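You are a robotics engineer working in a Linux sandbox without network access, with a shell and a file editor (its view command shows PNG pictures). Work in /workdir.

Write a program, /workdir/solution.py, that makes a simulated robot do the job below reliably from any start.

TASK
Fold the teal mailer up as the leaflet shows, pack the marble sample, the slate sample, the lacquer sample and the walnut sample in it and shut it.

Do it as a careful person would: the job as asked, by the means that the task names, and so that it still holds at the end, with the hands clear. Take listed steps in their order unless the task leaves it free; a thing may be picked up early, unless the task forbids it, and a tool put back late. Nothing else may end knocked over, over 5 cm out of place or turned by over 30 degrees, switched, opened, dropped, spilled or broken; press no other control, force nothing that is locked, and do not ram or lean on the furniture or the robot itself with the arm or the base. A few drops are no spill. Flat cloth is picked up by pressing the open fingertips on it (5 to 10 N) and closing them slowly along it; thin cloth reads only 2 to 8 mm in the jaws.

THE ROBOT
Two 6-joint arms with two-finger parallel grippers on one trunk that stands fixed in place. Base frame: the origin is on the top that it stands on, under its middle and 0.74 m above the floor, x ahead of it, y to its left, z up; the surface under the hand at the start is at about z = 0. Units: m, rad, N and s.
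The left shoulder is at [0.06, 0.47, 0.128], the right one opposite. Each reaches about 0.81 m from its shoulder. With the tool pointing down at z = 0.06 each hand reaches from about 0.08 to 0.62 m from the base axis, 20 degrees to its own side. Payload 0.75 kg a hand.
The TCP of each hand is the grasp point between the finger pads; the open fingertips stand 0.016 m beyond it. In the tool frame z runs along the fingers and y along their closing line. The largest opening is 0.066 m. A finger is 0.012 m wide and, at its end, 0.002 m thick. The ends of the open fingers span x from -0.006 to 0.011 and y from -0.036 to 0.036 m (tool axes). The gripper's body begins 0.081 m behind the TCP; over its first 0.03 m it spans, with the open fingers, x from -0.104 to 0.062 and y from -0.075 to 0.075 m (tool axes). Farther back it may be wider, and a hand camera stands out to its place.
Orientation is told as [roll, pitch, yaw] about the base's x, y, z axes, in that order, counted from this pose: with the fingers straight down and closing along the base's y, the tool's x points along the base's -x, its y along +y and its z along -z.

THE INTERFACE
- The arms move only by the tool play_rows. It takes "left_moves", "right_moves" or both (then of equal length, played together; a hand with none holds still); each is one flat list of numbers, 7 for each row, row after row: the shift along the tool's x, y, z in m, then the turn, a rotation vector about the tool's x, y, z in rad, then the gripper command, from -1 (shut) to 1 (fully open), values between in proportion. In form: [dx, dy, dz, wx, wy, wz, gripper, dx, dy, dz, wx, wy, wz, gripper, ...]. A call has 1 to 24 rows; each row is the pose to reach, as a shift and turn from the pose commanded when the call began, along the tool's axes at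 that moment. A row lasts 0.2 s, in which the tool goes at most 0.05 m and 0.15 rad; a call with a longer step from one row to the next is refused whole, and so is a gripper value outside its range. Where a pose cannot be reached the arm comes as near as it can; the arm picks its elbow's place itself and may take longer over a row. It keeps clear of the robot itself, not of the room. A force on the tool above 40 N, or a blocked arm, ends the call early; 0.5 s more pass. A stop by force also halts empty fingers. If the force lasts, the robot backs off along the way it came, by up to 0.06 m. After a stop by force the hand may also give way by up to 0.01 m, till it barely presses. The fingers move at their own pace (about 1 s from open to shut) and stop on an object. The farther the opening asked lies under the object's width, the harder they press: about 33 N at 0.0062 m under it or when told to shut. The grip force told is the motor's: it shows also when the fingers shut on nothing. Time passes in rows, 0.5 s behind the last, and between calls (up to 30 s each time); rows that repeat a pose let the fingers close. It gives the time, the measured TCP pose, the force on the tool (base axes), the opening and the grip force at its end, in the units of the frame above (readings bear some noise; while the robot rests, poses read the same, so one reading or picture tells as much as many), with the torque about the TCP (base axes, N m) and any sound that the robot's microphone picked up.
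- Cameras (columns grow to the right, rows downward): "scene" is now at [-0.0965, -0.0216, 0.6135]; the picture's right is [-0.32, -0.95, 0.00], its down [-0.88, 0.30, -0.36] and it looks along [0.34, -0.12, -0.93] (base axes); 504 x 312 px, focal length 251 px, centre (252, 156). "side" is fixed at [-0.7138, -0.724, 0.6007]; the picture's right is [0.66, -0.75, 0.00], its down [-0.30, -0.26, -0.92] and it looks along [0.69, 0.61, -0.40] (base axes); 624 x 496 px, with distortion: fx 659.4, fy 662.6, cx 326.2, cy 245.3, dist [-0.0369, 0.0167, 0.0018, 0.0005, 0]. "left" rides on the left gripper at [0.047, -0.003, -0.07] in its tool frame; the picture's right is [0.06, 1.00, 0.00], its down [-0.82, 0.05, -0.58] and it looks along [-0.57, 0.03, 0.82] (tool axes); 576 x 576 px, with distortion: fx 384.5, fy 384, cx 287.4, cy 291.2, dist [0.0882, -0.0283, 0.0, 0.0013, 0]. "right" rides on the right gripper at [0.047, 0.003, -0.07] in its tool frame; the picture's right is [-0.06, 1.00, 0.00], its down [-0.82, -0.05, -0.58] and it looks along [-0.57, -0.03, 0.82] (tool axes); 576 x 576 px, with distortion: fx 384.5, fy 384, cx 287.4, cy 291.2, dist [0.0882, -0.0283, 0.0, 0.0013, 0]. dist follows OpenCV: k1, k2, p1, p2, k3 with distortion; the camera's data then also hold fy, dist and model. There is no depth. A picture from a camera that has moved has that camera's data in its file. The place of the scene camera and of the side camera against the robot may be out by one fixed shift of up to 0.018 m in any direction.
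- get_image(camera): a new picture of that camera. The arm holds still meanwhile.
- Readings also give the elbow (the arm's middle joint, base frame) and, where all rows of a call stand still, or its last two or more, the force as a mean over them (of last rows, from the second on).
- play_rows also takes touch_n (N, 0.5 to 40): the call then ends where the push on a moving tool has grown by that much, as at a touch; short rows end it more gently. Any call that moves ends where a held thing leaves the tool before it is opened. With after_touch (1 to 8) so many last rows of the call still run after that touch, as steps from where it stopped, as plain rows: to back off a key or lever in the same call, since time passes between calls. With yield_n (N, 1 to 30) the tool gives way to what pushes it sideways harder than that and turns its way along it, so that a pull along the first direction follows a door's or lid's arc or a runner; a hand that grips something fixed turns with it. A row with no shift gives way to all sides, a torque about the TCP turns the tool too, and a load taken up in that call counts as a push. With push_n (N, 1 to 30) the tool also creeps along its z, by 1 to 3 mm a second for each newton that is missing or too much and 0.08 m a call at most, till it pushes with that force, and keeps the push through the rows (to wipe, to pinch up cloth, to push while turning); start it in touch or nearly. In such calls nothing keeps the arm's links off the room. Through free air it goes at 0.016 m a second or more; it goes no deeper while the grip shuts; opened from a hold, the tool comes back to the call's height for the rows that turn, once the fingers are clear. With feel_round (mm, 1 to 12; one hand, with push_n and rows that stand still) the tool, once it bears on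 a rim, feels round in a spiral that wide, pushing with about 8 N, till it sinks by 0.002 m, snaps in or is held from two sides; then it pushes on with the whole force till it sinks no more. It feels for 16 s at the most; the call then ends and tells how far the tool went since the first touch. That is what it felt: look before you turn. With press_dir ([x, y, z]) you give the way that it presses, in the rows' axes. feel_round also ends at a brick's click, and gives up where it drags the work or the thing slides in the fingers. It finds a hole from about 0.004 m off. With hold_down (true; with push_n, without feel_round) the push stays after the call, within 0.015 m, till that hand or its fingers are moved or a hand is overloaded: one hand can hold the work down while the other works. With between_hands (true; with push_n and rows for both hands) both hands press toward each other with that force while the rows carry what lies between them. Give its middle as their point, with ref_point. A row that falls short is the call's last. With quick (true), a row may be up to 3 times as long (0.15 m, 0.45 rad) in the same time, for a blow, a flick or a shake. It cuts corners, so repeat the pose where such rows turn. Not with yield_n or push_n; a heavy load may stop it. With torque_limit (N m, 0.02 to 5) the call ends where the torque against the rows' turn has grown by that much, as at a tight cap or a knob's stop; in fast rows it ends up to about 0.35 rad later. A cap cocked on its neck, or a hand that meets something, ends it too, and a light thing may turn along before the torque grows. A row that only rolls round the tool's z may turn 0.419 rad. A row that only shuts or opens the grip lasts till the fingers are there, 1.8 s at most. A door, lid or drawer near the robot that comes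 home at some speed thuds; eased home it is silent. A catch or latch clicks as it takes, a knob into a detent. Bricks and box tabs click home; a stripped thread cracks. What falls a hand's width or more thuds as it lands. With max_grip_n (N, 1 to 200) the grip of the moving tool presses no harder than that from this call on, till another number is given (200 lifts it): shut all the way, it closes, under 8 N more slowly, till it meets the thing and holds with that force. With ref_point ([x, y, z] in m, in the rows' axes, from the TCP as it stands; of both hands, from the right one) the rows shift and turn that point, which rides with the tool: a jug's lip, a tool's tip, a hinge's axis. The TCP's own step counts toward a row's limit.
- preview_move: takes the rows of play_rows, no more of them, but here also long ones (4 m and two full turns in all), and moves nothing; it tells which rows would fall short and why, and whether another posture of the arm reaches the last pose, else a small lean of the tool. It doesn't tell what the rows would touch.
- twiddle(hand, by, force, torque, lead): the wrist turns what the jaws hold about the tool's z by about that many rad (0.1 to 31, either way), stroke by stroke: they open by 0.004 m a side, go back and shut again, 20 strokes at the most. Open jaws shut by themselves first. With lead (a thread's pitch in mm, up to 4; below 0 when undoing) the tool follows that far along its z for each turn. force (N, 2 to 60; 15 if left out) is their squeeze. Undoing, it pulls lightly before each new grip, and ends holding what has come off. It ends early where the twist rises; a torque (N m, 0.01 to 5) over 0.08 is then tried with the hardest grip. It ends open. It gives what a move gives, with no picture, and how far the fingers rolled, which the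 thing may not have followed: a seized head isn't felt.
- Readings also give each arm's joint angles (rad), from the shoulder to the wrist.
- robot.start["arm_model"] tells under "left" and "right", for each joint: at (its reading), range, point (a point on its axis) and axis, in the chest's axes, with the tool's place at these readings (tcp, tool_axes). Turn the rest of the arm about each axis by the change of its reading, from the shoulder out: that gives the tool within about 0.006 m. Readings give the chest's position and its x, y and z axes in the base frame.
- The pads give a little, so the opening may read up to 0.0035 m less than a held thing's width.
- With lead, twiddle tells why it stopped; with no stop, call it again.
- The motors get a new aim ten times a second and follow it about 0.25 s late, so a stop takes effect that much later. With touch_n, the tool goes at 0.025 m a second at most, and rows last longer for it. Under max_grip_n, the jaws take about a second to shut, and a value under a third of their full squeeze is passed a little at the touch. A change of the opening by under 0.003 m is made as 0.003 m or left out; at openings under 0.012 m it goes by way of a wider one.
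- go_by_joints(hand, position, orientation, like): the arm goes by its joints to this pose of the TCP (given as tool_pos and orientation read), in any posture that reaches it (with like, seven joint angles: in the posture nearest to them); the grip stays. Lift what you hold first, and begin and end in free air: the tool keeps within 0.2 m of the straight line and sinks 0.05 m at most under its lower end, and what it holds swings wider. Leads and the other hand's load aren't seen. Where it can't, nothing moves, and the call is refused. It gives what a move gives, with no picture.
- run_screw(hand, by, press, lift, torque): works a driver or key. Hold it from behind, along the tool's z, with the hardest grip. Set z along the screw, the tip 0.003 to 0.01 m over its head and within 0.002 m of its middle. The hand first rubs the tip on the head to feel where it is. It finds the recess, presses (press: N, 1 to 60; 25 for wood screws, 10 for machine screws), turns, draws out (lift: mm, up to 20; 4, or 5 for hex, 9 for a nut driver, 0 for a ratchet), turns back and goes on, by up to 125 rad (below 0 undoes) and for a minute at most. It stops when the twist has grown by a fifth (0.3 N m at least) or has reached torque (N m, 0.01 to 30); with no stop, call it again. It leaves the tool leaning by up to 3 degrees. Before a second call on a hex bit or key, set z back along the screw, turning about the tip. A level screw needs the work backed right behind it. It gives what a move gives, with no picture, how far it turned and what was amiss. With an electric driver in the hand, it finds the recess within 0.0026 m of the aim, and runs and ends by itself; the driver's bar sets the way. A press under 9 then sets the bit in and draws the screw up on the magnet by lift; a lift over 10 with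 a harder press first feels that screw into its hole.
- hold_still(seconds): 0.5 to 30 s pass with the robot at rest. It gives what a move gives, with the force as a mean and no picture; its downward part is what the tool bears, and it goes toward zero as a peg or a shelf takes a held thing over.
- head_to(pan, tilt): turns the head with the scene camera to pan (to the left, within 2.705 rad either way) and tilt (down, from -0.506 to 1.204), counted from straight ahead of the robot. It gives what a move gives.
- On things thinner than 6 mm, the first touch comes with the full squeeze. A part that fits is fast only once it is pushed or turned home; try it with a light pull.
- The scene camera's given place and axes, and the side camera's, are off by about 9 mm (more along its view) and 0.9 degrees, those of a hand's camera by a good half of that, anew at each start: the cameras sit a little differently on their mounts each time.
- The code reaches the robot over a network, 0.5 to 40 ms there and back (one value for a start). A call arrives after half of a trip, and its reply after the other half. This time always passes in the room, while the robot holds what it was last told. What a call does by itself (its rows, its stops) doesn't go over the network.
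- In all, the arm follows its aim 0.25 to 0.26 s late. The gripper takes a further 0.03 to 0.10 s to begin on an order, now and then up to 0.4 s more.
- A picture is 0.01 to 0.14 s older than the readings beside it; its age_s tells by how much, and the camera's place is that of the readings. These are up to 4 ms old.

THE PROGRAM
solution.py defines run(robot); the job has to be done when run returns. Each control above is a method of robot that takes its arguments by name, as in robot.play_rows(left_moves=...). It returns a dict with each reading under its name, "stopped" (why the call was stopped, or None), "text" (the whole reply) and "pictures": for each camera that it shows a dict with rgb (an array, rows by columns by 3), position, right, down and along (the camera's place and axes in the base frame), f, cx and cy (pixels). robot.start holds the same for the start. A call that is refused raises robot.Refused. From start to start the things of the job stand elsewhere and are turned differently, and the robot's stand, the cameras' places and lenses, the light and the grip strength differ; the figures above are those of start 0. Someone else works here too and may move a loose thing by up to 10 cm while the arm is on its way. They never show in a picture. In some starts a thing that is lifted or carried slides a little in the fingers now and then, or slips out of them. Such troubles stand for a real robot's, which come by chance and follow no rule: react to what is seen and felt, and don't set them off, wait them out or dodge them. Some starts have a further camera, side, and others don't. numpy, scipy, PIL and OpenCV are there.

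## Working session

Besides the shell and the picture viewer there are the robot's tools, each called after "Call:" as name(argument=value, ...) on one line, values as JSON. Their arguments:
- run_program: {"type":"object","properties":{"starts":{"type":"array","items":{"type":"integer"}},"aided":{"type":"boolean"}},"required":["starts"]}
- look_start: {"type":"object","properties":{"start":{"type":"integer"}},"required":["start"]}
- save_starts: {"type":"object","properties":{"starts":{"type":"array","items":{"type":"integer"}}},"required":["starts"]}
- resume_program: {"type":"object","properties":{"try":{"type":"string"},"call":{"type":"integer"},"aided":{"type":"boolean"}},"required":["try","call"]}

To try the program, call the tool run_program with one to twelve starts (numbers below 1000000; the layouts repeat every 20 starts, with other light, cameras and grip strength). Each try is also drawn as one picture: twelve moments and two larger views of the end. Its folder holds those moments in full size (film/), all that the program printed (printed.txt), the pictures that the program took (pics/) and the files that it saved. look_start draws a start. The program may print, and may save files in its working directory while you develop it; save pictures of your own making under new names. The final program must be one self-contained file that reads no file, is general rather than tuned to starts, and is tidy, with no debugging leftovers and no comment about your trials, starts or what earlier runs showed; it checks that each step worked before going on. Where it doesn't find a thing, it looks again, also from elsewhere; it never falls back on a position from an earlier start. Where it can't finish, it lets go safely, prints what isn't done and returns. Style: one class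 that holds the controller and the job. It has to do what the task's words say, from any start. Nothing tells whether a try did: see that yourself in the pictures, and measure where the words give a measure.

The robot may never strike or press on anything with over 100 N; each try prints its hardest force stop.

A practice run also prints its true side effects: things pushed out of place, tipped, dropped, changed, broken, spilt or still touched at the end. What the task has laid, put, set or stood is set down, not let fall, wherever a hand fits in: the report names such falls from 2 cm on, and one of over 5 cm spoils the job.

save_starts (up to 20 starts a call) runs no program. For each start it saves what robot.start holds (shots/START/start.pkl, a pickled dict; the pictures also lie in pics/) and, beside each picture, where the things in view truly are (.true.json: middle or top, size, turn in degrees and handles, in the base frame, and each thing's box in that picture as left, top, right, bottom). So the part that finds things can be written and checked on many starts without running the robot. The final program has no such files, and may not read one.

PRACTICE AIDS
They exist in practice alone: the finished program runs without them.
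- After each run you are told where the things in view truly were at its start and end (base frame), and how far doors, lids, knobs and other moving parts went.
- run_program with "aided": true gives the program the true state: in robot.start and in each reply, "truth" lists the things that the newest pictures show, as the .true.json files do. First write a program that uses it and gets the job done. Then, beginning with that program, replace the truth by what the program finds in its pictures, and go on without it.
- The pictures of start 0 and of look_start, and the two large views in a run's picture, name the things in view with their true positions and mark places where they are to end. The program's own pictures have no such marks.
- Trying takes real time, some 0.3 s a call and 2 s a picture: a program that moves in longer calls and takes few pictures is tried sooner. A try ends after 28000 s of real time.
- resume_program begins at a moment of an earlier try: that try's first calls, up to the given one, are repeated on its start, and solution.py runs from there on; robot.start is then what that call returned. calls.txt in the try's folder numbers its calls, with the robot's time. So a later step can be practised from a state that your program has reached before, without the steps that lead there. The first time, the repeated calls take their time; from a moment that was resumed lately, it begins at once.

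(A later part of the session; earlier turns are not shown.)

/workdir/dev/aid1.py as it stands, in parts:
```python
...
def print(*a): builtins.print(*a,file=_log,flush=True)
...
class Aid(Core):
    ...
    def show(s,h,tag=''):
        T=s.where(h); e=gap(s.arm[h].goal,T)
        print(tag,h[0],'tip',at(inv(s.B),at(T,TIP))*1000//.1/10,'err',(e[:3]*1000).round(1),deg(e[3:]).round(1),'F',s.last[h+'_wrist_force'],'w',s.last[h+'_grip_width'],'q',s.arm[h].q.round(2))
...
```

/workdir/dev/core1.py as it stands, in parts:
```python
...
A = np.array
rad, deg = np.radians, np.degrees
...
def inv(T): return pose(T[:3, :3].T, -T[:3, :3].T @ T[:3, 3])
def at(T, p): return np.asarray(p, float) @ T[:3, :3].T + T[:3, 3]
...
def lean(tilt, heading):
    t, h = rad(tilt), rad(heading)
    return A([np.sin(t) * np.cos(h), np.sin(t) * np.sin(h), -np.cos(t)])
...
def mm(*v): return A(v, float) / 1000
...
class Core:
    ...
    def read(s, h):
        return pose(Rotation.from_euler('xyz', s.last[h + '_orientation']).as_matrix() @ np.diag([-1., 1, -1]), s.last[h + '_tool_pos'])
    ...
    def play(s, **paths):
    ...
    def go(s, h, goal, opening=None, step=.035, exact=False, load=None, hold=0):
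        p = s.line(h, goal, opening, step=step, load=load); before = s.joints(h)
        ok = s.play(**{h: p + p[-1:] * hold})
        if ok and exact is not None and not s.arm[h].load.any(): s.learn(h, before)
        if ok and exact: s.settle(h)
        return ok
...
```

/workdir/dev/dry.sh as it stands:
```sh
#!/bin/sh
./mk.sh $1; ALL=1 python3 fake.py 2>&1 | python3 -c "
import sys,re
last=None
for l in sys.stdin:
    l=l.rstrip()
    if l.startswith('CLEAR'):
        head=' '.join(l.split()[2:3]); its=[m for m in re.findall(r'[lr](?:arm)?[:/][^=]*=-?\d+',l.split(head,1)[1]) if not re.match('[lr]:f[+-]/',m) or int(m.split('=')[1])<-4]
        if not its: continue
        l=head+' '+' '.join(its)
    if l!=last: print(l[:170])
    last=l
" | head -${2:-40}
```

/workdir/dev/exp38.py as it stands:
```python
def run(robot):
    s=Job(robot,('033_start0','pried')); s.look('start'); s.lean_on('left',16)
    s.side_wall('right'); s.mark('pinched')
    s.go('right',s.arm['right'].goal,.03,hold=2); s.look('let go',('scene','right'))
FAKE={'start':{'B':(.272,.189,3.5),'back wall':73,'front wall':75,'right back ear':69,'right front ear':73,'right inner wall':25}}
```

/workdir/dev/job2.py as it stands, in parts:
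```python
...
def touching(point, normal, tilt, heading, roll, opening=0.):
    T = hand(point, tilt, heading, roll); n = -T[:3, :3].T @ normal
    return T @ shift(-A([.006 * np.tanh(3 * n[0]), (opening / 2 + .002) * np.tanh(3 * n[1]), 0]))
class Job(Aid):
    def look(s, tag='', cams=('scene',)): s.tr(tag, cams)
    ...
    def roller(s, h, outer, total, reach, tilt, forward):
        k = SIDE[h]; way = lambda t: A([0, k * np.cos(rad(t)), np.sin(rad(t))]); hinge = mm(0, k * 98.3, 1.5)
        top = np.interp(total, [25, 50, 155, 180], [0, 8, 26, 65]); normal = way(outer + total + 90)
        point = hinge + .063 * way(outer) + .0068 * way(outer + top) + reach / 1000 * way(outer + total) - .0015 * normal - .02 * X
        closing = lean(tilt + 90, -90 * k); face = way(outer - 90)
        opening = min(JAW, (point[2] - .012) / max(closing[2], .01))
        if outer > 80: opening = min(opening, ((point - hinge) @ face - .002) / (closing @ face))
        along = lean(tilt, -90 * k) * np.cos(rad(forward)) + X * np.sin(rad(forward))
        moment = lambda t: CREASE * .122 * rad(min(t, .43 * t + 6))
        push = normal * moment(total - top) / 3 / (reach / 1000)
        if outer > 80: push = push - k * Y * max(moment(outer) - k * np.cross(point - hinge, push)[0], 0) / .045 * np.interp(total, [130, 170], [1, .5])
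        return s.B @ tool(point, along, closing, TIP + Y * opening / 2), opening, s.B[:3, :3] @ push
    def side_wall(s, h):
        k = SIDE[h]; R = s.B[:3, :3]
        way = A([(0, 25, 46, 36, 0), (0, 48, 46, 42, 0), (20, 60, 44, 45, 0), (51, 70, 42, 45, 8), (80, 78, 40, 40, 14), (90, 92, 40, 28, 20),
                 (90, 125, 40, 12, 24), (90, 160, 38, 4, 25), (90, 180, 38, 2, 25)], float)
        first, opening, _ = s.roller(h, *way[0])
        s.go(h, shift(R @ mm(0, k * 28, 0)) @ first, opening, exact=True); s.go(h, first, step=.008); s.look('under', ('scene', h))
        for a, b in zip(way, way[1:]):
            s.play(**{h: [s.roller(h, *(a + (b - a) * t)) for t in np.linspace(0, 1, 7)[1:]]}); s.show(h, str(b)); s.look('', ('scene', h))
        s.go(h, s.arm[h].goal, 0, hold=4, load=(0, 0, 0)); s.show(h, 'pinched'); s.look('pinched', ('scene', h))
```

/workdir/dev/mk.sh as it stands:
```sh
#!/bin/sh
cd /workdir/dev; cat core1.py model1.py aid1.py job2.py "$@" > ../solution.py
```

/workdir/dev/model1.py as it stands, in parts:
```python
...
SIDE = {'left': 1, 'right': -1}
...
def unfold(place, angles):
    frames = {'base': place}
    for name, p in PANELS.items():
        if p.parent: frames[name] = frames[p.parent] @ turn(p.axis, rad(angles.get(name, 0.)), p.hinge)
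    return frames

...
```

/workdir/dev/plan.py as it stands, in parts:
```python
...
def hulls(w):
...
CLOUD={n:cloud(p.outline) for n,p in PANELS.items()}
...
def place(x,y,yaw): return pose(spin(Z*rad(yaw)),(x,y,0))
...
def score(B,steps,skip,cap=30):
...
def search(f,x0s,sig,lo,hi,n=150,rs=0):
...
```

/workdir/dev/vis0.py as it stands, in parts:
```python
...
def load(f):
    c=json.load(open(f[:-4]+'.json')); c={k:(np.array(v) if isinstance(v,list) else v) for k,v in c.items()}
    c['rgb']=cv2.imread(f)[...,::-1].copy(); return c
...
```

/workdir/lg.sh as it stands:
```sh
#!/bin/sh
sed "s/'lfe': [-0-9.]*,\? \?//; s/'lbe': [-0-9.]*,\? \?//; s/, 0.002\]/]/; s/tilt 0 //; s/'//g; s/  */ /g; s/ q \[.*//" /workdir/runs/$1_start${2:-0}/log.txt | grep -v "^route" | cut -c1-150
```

```bash
cd /workdir/runs/038_start0; python3 - <<'E'
import pickle,numpy as np
np.set_printoptions(precision=4,suppress=True,linewidth=200)
f=open('rec.pkl','rb'); R=[]
while 1:
    try:R.append(pickle.load(f))
    except EOFError:break
for r in R[:26]:
    if r[1]=='left' or r[0]>232: print(r[0],r[1][0],'q-goal',(r[2]-r[3]),'lead',r[6],r[7],r[8])
E
grep -n "" calls.txt | sed -n 228,242p | cut -c1-160
```

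```text
229 l q-goal [-0.0001 -0.0061  0.0049 -0.0131 -0.004   0.0002] lead [ 0.0012  0.0093  0.0228  0.0045  0.0045 -0.0119] [1.5, -1.0, 16.3] [0.01, 0.05, 0.03]
230 l q-goal [-0.0006 -0.0017  0.002   0.0007 -0.0021 -0.0021] lead [ 0.0022  0.0114  0.016   0.0139  0.0005 -0.0119] [1.4, -1.2, 12.9] [0.04, 0.08, 0.02]
231 l q-goal [ 0.0027 -0.0032  0.0033 -0.0056 -0.0051  0.0005] lead [ 0.0022  0.0181  0.0233  0.0074  0.0039 -0.0119] [3.4, -3.6, 12.1] [-0.09, -0.1, 0.02]
232 l q-goal [ 0.0034 -0.0035  0.0042 -0.0064 -0.0071 -0.0003] lead [ 0.0022  0.0226  0.0282  0.003   0.0061 -0.0119] [1.4, -3.2, 15.3] [-0.13, 0.03, 0.04]
233 l q-goal [ 0.0034 -0.0035  0.0042 -0.0064 -0.0071 -0.0003] lead [ 0.0022  0.0226  0.0282  0.003   0.0061 -0.0119] [0.1, -2.1, 17.8] [-0.15, -0.07, 0.03]
233 r q-goal [ 0.0022 -0.0058  0.0049  0.0229 -0.0034 -0.0193] lead [-0.0017 -0.0034  0.0073  0.0171  0.0012 -0.0065] [1.1, 0.9, 1.0] [0.03, 0.0, 0.0]
234 l q-goal [ 0.0034 -0.0035  0.0042 -0.0064 -0.0071 -0.0002] lead [ 0.0022  0.0226  0.0282  0.003   0.0061 -0.0119] [1.0, -2.1, 17.3] [-0.11, -0.03, 0.02]
234 r q-goal [ 0.0011 -0.0037  0.001  -0.012   0.0017  0.0105] lead [-0.004   0.0013 -0.0101 -0.0063  0.0046  0.0134] [-3.9, -3.6, 1.1] [0.01, -0.08, -0.01]
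235 l q-goal [-0.0042 -0.0052  0.0049 -0.0172  0.0032  0.0044] lead [ 0.0022  0.0226  0.0282  0.003   0.0061 -0.0119] [0.5, 3.4, 25.9] [0.0, -0.03, 0.04]
235 r q-goal [-0.0253 -0.0095  0.0173 -0.0217  0.0162  0.0013] lead [ 0.0064  0.0011 -0.01    0.0107  0.0038 -0.0025] [-5.3, -24.3, 9.0] [0.04, 0.14, 0.3]
236 l q-goal [-0.0042 -0.0052  0.0049 -0.0172  0.0032  0.0044] lead [ 0.0022  0.0226  0.0282  0.003   0.0061 -0.0119] [0.5, 3.4, 25.9] [0.0, -0.03, 0.04]
236 r q-goal [-0.0253 -0.0095  0.0173 -0.0217  0.0162  0.0013] lead [ 0.0064  0.0011 -0.01    0.0107  0.0038 -0.0025] [-5.3, -24.3, 9.0] [0.04, 0.14, 0.3]
237 l q-goal [-0.0042 -0.0052  0.0049 -0.0172  0.0032  0.0044] lead [ 0.0022  0.0226  0.0282  0.003   0.0061 -0.0119] [0.5, 3.4, 25.9] [0.0, -0.03, 0.04]
237 r q-goal [-0.0253 -0.0095  0.0173 -0.0217  0.0162  0.0013] lead [ 0.0064  0.0011 -0.01    0.0107  0.0038 -0.0025] [-5.3, -24.3, 9.0] [0.04, 0.14, 0.3]
238 l q-goal [-0.0132 -0.008   0.0063 -0.0184  0.0086 -0.0001] lead [ 0.0022  0.0226  0.0282  0.003   0.0061 -0.0119] [-0.3, 1.3, 4.5] [0.11, 0.03, -0.02]
238 r q-goal [-0.0069 -0.0069 -0.014  -0.2702  0.0077  0.2595] lead [ 0.0023 -0.0147  0.0018  0.0186  0.0026 -0.0071] [3.1, 1.5, -0.4] [0.02, 0.04, 0.1]
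239 l q-goal [0. 0. 0. 0. 0. 0.] lead [ 0.0022  0.0226  0.0282  0.003   0.0061 -0.0119] [-0.3, 1.3, 4.5] [0.11, 0.03, -0.02]
239 r q-goal [0. 0. 0. 0. 0. 0.] lead [ 0.0023 -0.0147  0.0018  0.0186  0.0026 -0.0071] [3.1, 1.5, -0.4] [0.02, 0.04, 0.1]
240 l q-goal [0. 0. 0. 0. 0. 0.] lead [ 0.0022  0.0226  0.0282  0.003   0.0061 -0.0119] [-0.3, 1.3, 4.5] [0.11, 0.03, -0.02]
240 r q-goal [0. 0. 0. 0. 0. 0.] lead [ 0.0023 -0.0147  0.0018  0.0186  0.0026 -0.0071] [3.1, 1.5, -0.4] [0.02, 0.04, 0.1]
241 l q-goal [-0.0026 -0.     -0.0004  0.0078  0.0008 -0.0068] lead [ 0.0022  0.0226  0.0282  0.003   0.0061 -0.0119] [-1.0, 2.5, 3.8] [0.07, 0.02, 0.01]
241 r q-goal [ 0.0094 -0.0112  0.0068  0.0068 -0.0068  0.0119] lead [ 0.0124 -0.0119 -0.0137  0.0189  0.0017 -0.0033] [-0.7, -3.4, -1.0] [-0.03, -0.04, -0.07]
228:228 284.7 s hold_still
229:229 284.7 s get_image
230:230 285.5 s play_rows
231:231 286.3 s play_rows
232:232 287.0 s play_rows
233:233 288.1 s play_rows
234:234 288.8 s play_rows
235:235 290.1 s play_rows
236:236 290.2 s get_image
237:237 290.2 s get_image
238:238 291.0 s play_rows
239:239 291.0 s get_image
240:240 291.0 s get_image
241:241 292.8 s play_rows
242:242 292.8 s get_image
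```

```bash
cd /workdir/dev; python3 - <<'E'
s=open('job2.py').read()
s=s.replace("""        closing = lean(tilt + 90, -90 * k); face""","""        point -= normal * (58 - reach) / 1000 * np.tan(rad(max(0, 110 - tilt - outer - total)))
        closing = lean(tilt + 90, -90 * k); face""")
s=s.replace("[(0, 25, 46, 36, 0), (0, 48, 46, 42, 0),","[(0, 25, 46, 44, 0), (0, 48, 46, 45, 0),").replace("(point[2] - .012) / max(closing[2], .01))","max(point[2] - .016, 0) / max(closing[2], .01))")
s=s.replace("""            s.play(**{h: [s.roller(h, *(a + (b - a) * t)) for t in np.linspace(0, 1, 7)[1:]]}); s.show(h, str(b)); s.look('', ('scene', h))
""","""            ok = s.play(**{h: [s.roller(h, *(a + (b - a) * t)) for t in np.linspace(0, 1, 7)[1:]]}); s.show(h, str(b)); s.look('', ('scene', h))
            if not ok: return
""")
s=s.replace("s.go(h, first, step=.008); s.look('under'","s.go(h, first, step=.008); s.show(h); s.look('under'")
open('job2.py','w').write(s)
E
./dry.sh exp38.py
```

```text
side_wall:444 r:f-/right front ear=-5
side_wall:444 r:f-/right front ear=-7
go<side_wall:446 r:f-/right front ear=-9
MARK pinched call 243 t 304.7999999999999
 time 305.8999999999999
```

Call:
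resume_program(try="033_start0", call=228, aided=true)

```text
start 0: the program ran to its end; ended at 311 s after 42 calls; force stops 0; side effects: mailer is still touched; mailer right side is still touched; mailer right inner is still touched; picture: runs/039_start0/film.png
truly, at the start (base frame, m): teal mailer middle [0.125, 0.146, 0.002], turned -92.0 degrees; marble sample middle [0.141, -0.23, 0.014], turned 179.0 degrees; teal mailer inside top [0.129, 0.146, 0.003], turned -92.0 degrees; slate sample middle [0.056, -0.318, 0.014], turned 179.0 degrees; lacquer sample middle [0.063, -0.225, 0.014], turned 173.0 degrees; walnut sample middle [0.134, -0.324, 0.014], turned 173.0 degrees; fingertip towel middle [0.454, 0.679, 0.019], its own corners [[0.475, 0.755, 0.003], [0.546, 0.674, 0.003], [0.334, 0.617, 0.003], [0.465, 0.736, 0.029]], 33% lying open; teal mailer left lid wing middle [0.315, 0.249, 0.002], turned to 0.0 degrees (shut 90.0, open 0.0); blue pyjama top middle [0.324, -0.4, 0.029], its own corners (two of the hem, then the upper outer ends) [[0.372, -0.42, 0.002], [0.306, -0.414, 0.001], [0.238, -0.42, 0.001], [0.389, -0.362, 0.001]], the middle of its top edge [0.269, -0.385, 0.022], 20% lying open; fingertip towel middle [0.28, 0.71, 0.023], its own corners [[0.336, 0.695, 0.003], [0.292, 0.608, 0.003], [0.227, 0.621, 0.003], [0.358, 0.745, 0.003]], 27% lying open; teal mailer left back ear middle [0.222, 0.265, 0.002], turned to 0.0 degrees (shut 90.0, open 0.0); teal mailer left inner wall middle [0.133, 0.345, 0.002], turned to 0.0 degrees (shut 90.0, open 0.0); teal mailer left wall top middle [0.132, 0.311, 0.002], turned to 0.0 degrees (shut 90.0, open 0.0); sample board middle [0.098, -0.274, 0.005], turned 176.0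 degrees; teal mailer left outer wall middle [0.13, 0.276, 0.002], turned to 0.0 degrees (shut 90.0, open 0.0); teal mailer tuck flap middle [0.397, 0.135, 0.002], turned to -0.0 degrees (shut 90.0, open 0.0)
truly, at the end (base frame, m): teal mailer middle [0.274, 0.194, 0.002], turned -85.0 degrees; marble sample middle [0.141, -0.23, 0.014], turned 179.0 degrees; teal mailer inside top [0.278, 0.194, 0.003], turned -85.0 degrees; slate sample middle [0.056, -0.318, 0.014], turned 179.0 degrees; lacquer sample middle [0.063, -0.225, 0.014], turned 173.0 degrees; walnut sample middle [0.134, -0.324, 0.014], turned 173.0 degrees; teal mailer right wall top middle [0.283, 0.096, 0.068], turned to 10.1 degrees (shut 90.0, open 0.0); teal mailer right inner wall middle [0.28, 0.124, 0.056], turned to 110.1 degrees (shut 90.0, open 0.0); teal mailer right front ear middle [0.239, 0.096, 0.038], turned to 89.7 degrees (shut 90.0, open 0.0); teal mailer right outer wall middle [0.283, 0.096, 0.033], turned to 89.8 degrees (shut 90.0, open 0.0); teal mailer right back ear middle [0.328, 0.103, 0.039], turned to 89.5 degrees (shut 90.0, open 0.0); teal mailer front wall middle [0.204, 0.188, 0.032], turned to 74.1 degrees (shut 90.0, open 0.0); teal mailer left outer wall middle [0.263, 0.323, 0.002], turned to 0.4 degrees (shut 90.0, open 0.0); teal mailer left front ear middle [0.193, 0.31, 0.03], turned to -2.3 degrees (shut 90.0, open 0.0); teal mailer back wall middle [0.346, 0.2, 0.031], turned to 70.6 degrees (shut 90.0, open 0.0); teal mailer left wall top middle [0.26, 0.358, 0.002], turned to -0.0 degrees (shut 90.0, open 0.0)
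truly, parts that move: teal mailer left lid wing turns from 90 (shut) to 0 (open) degrees: 0 at the start, 0 to 0 on the way, 0 at the end; teal mailer left back ear turns from 90 (shut) to 0 (open) degrees: 0 at the start, -0.9 to 0 on the way, -0.9 at the end; teal mailer left inner wall turns from 90 (shut) to 0 (open) degrees: 0 at the start, 0 to 0 on the way, -0 at the end; teal mailer left wall top turns from 90 (shut) to 0 (open) degrees: 0 at the start, 0 to 0 on the way, -0 at the end; teal mailer left outer wall turns from 90 (shut) to 0 (open) degrees: 0 at the start, 0 to 0.5 on the way, 0.4 at the end; teal mailer tuck flap turns from 90 (shut) to 0 (open) degrees: -0 at the start, -0 to -0 on the way, -0 at the end; teal mailer front wall turns from 90 (shut) to 0 (open) degrees: 74.8 at the start, 73.5 to 74.8 on the way, 74.1 at the end; teal mailer right inner wall turns from 90 (shut) to 0 (open) degrees: 25.4 at the start, 18.9 to 115 on the way, 110.1 at the end
```

```bash
cd /workdir; ./lg.sh 039
```

```text
TR start t 284.7 [0.272, 0.189] 3.5 {fwa: 74.8, riwa: 25.4, rfe: 73.0, bwa: 72.9, rbe: 68.7}
lean 16 l tip [-15.3 44.6 4.9] err [-0.2 0.3 0. ] [ 0. -0.5 -0.4] F [1.4, -3.2, 15.3] w 0.0
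 r tip [ -16.4 -223.9 7.3] err [ 4.1 -8.7 -2.6] [-0.5 -0. -0.5] F [-5.5, -19.2, 5.9] w 0.0
TR under t 291.6 [0.272, 0.191] 4.0 {riwa: 18.9, rwat: -1.1, fwa: 74.8, bwa: 72.9, rfe: 73.0, rbe: 68.7}
[ 0. 48. 46. 45. 0.] r tip [ -10.9 -213.6 25.5] err [ 9. -1.8 1. ] [ 0.1 0. -1.3] F [2.7, -1.2, -2.3] w 0.0237
TR t 293.3 [0.274, 0.194] 5.0 {riwa: 40.2, rwat: 5.2, fwa: 74.8, bwa: 72.9, rowa: 1.2, rfe: 73.0, rbe: 68.7, }
[20. 60. 44. 45. 0.] r tip [ -16.9 -196.9 45.9] err [ 3.2 -0.8 -0.3] [ 0.2 0.2 -0.5] F [0.2, -2.4, -2.7] w 0.0657
TR t 295.1 [0.274, 0.194] 5.0 {riwa: 54.5, rwat: 11.2, fwa: 74.8, rowa: 17.2, bwa: 72.9, rfe: 73.0}
[51. 70. 42. 45. 8.] r tip [ -17.6 -145.3 71.9] err [ 2.5 -1. 2. ] [ 0.1 0.2 -0.3] F [-1.1, -6.4, 0.9] w 0.066
TR t 296.8 [0.274, 0.194] 5.0 {riwa: 58.7, rwat: 11.9, rowa: 48.8, fwa: 74.7, rfe: 74.0, rbe: 71.3, bwa: 71.1, }
[80. 78. 40. 40. 14.] r tip [-17.2 -98. 65.8] err [ 2.9 -0. 0.4] [-0.1 -0. -0.2] F [-2.2, -7.1, 1.9] w 0.066
TR t 298.7 [0.274, 0.194] 5.0 {rwat: 12.5, riwa: 69.5, rowa: 75.0, rfe: 84.6, rbe: 83.6, fwa: 74.5, bwa: 70.5, }
[90. 92. 40. 28. 20.] r tip [-18.3 -75.4 61.6] err [1.4 3. 2. ] [ 0.8 -0.2 -0.1] F [-0.6, -10.5, 3.9] w 0.0495
TR t 300.4 [0.274, 0.194] 5.1 {rwat: 10.6, riwa: 70.9, rfe: 105.5, rowa: 94.2, rbe: 102.3, fwa: 74.6, bwa: 70.6, }
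[ 90. 125. 40. 12. 24.] r tip [-18.6 -75.7 53.3] err [0.9 5.3 8.2] [ 1.6 -0. -0.3] F [-1.4, -13.2, 8.6] w 0.0399
TR t 302.3 [0.274, 0.194] 5.0 {rwat: 12.5, riwa: 91.1, rfe: 114.3, rowa: 96.1, rbe: 108.0, fwa: 74.5, bwa: 70.7, }
[ 90. 160. 38. 4. 25.] r tip [-18.4 -78.1 55.6] err [ 0.3 11.3 21.2] [ 3.3 -0.9 0.1] F [-2.0, -7.5, 14.9] w 0.036
TR t 304.5 [0.274, 0.194] 5.0 {rwat: 2.1, riwa: 104.7, rfe: 106.2, rowa: 94.2, rbe: 101.7, fwa: 73.7, bwa: 70.1}
[ 90. 180. 38. 2. 25.] r tip [-18.6 -80.9 55.8] err [-0.3 13.5 26.5] [ 4. -1.4 0.2] F [-0.2, 4.8, 16.8] w 0.0345
TR t 306.3 [0.274, 0.194] 5.0 {rwat: -1.0, riwa: 111.3, rfe: 98.7, rowa: 92.0, rbe: 94.9, fwa: 73.5, bwa: 69.9}
pinched r tip [-18.5 -84.5 55.1] err [ 0.1 10.2 25.8] [ 2.9 -1.6 0.4] F [-1.7, -2.7, 18.3] w 0.03
TR pinched t 308.1 [0.274, 0.194] 5.0 {rwat: 1.8, riwa: 115.0, rfe: 92.7, rowa: 90.4, rbe: 90.0, fwa: 73.9, bwa: 70.1}
MARK pinched call 267 t 309.1
TR let go t 310.7 [0.274, 0.194] 5.0 {rwat: 10.1, riwa: 110.1, rfe: 89.7, rowa: 89.8, rbe: 89.5, fwa: 74.1, bwa: 70.6}
```

```bash
cd /workdir/runs; cat */log.txt */printed.txt 2>/dev/null | grep -o "'[a-z ]*': 1[2-9][0-9]\.[0-9]" | sort -t: -k1,1 -k2,2n | awk -F: '{m[$1]=$2} END{for(k in m)print k,m[k]}'; grep -l "17[0-9]\.[0-9]" */printed.txt */log.txt | head; python3 - <<'E'
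import json,glob
t=json.load(open(sorted(glob.glob('/workdir/shots/0/pics/*scene*.true.json'))[0]))
for x in (t if isinstance(t,list) else t['things']):
    if 'right inner' in x['name'] or 'right wall top' in x['name'] or x['name']=='teal mailer': print(x)
E
```

```text
'rfe'  122.7
'left lid wing'  172.0
'fwa'  144.9
'yaw'  179.0
'bwa'  152.5
002_start0/printed.txt
011_start0/log.txt
012_start0/log.txt
015_start0/log.txt
032_start0/log.txt
033_start0/log.txt
034_start0/log.txt
035_start0/log.txt
036_start0/log.txt
037_start0/log.txt
{'name': 'teal mailer', 'centre': [0.125, 0.146, 0.002], 'size': [0.196, 0.123, 0.003], 'yaw': -92.0, 'tilt': 0, 'foot_top_z': [0.0, 0.003], 'box': [119, 157, 208, 228]}
```

```bash
cd /workdir/runs/039_start0; python3 -c "
import cv2,numpy as np,glob
f=sorted(glob.glob('pics/*right.png')); f=[f[i] for i in (-6,-5,-2)]; print(f)
cv2.imwrite('/tmp/a.png',np.hstack([cv2.resize(cv2.imread(x),(480,480)) for x in f]))"
```

```text
['pics/292_right.png', 'pics/295_right.png', 'pics/304_right.png']
```

View /tmp/a.png

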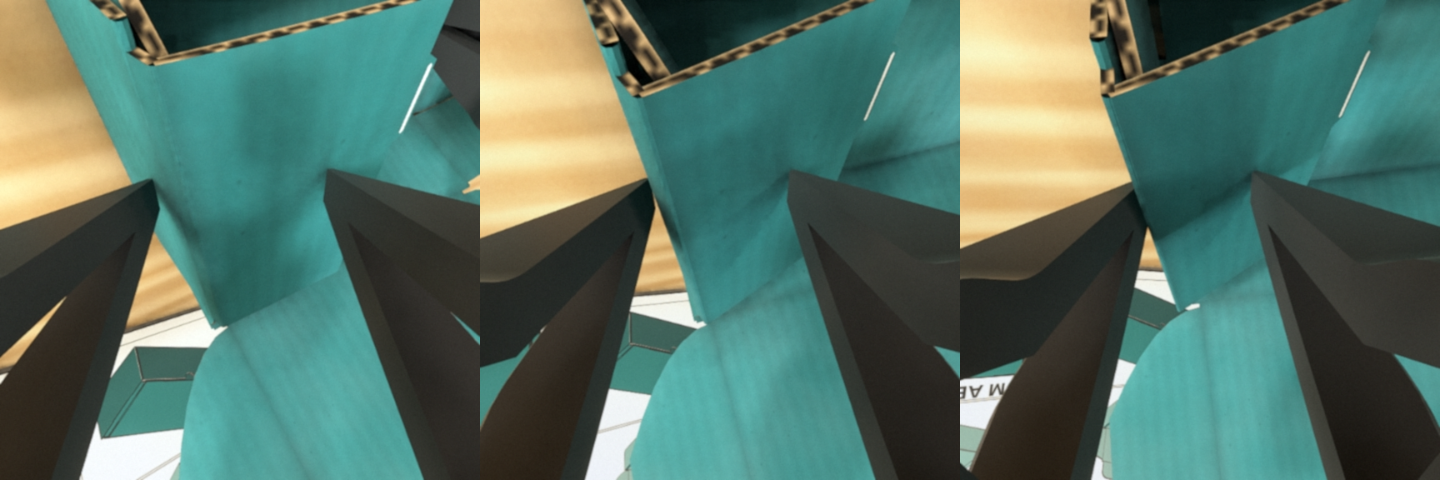

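```bash
cd /workdir/dev
cat > p12.py <<'E'
from plan import *
import sys,plan
exec(open('job2.py').read().split('class Job')[0])
side='right'; k=SIDE[side]; wall=sys.argv[1]; d=1 if wall=='back' else -1
B=place(.265,.205,0)
name='%s %s ear'%(side,wall); c=CLOUD[name]; hi=c[(abs(c[:,0])-.0615)>(.8 if d>0 else 1.1)*(abs(c[:,1])-.095)]
e0,e1=(10,140) if d>0 else (-28,125)
def steps(x,es):
    out=[]
    for e in es:
        t=(e-e0)/(e1-e0); ang={'back wall':86,'front wall':90,side+' front ear':-7}; ang[name]=e
        if wall=='front': ang[side+' back ear']=82
        F=unfold(np.eye(4),ang)[name]
        T=touching(at(F,mm(d*(61.5+18),k*138,0)),-F[:3,2],*(x[:3]*(1-t)+x[3:6]*t))
        out.append((e,ang,{side:(T,0)}))
    return out
def f(x,es=np.linspace(e0,e1,5).round()):
    st=steps(x,es); v,w=score(B,st,[(side,name)]); tot=np.exp(v)
    for e,ang,H in st:
        L=at(inv(H[side][0])@unfold(np.eye(4),ang)[name],hi)
        dd=min((L@hulls(0)[n][0][:,:3].T+hulls(0)[n][0][:,3]).max(1).min() for n in('f+','f-'))*1000-1.5
        tot+=np.exp(-(dd+4)/3); w=min(w,(dd+6,'shaft@%d'%e))
    return np.log(tot),w
g=[(f(A([t,-k*h,r]*2,float),(e0,e1))[0],[t,-k*h,r]*2) for t in(30,45,58) for h in(35,55,75,95) for r in range(-180,180,30)]
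g.sort(); seen=[]
for v,x in g:
    if all(abs((x[2]-y[2]+180)%360-180)>50 for y in seen): seen.append(x)
for x in seen[:4]:
    r=search(f,[x],A([5,9,12,5,9,12]),[0,-180,-270,0,-180,-270],[75,180,270,75,180,270],n=220)[0]; print(name,r,flush=True)
E
python3 p12.py back > /tmp/r.txt & python3 p12.py front; wait; cat /tmp/r.txt
```

```text
right front ear (np.float64(1.56), [48.0, 101.0, -94.0, 40.0, 82.0, -97.0], 6, 'shaft@125')
right front ear (np.float64(1.5), [34.0, 93.0, 7.0, 41.0, 79.0, 14.0], 7, 'r:f+/right back ear@125.0')
right front ear (np.float64(1.42), [38.0, 109.0, -165.0, 38.0, 89.0, -195.0], 5, 'r:f+/right back ear@125.0')
right front ear (np.float64(1.52), [42.0, 112.0, 87.0, 37.0, 86.0, 103.0], 7, 'shaft@-28')
right back ear (np.float64(1.54), [41.0, 83.0, -197.0, 42.0, 66.0, -175.0], 5, 'shaft@10')
right back ear (np.float64(1.82), [45.0, 43.0, -2.0, 44.0, 60.0, 5.0], 6, 'r:cube/right front ear@108.0')
right back ear (np.float64(1.41), [49.0, 46.0, 182.0, 32.0, 38.0, 128.0], 8, 'shaft@42')
right back ear (np.float64(2.3), [43.0, 55.0, -90.0, 43.0, 52.0, -90.0], 2, 'shaft@10')
```

```bash
cd /workdir; ls; ls dev; wc -l dev/*.py
```

```text
dev
lg.sh
pics
runs
shots
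solution.py
start0
aid1.py
base0.py
base1.py
cal0.pkl
cal9.pkl
calfit.py
calfit2.py
core1.py
d1.py
dry.sh
exp14.py
exp16.py
exp18.py
exp19.py
exp20.py
exp21.py
exp22.py
exp25.py
exp26.py
exp27.py
exp28.py
exp29.py
exp31.py
exp32.py
exp33.py
exp34.py
exp36.py
exp38.py
fake.py
fit0.py
job1.py
job2.py
kin.py
lay.py
mk.sh
model1.py
p1.py
p10.py
p11.py
p12.py
p13.py
p14.py
p2.py
p3.py
p4.py
p5.py
p6.py
p7.py
p8.py
p9.py
plan.py
trk.py
trk2.py
trk3.py
trk4.py
vis0.py
    52 dev/aid1.py
    59 dev/base0.py
    63 dev/base1.py
    45 dev/calfit.py
    33 dev/calfit2.py
   161 dev/core1.py
     5 dev/d1.py
    28 dev/exp14.py
    18 dev/exp16.py
    18 dev/exp18.py
    27 dev/exp19.py
    31 dev/exp20.py
    35 dev/exp21.py
    11 dev/exp22.py
    24 dev/exp25.py
     8 dev/exp26.py
    22 dev/exp27.py
    25 dev/exp28.py
     6 dev/exp29.py
     6 dev/exp31.py
     6 dev/exp32.py
    12 dev/exp33.py
    17 dev/exp34.py
    12 dev/exp36.py
     5 dev/exp38.py
    49 dev/fake.py
    57 dev/fit0.py
   100 dev/job1.py
   186 dev/job2.py
    27 dev/kin.py
    21 dev/lay.py
    47 dev/model1.py
    16 dev/p1.py
    14 dev/p10.py
    11 dev/p11.py
    29 dev/p12.py
    20 dev/p13.py
    32 dev/p14.py
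    13 dev/p2.py
    12 dev/p3.py
    13 dev/p4.py
    13 dev/p5.py
    17 dev/p6.py
    19 dev/p7.py
    19 dev/p8.py
     5 dev/p9.py
   135 dev/plan.py
    21 dev/trk.py
    16 dev/trk2.py
    16 dev/trk3.py
    16 dev/trk4.py
    18 dev/vis0.py
  1671 total
```

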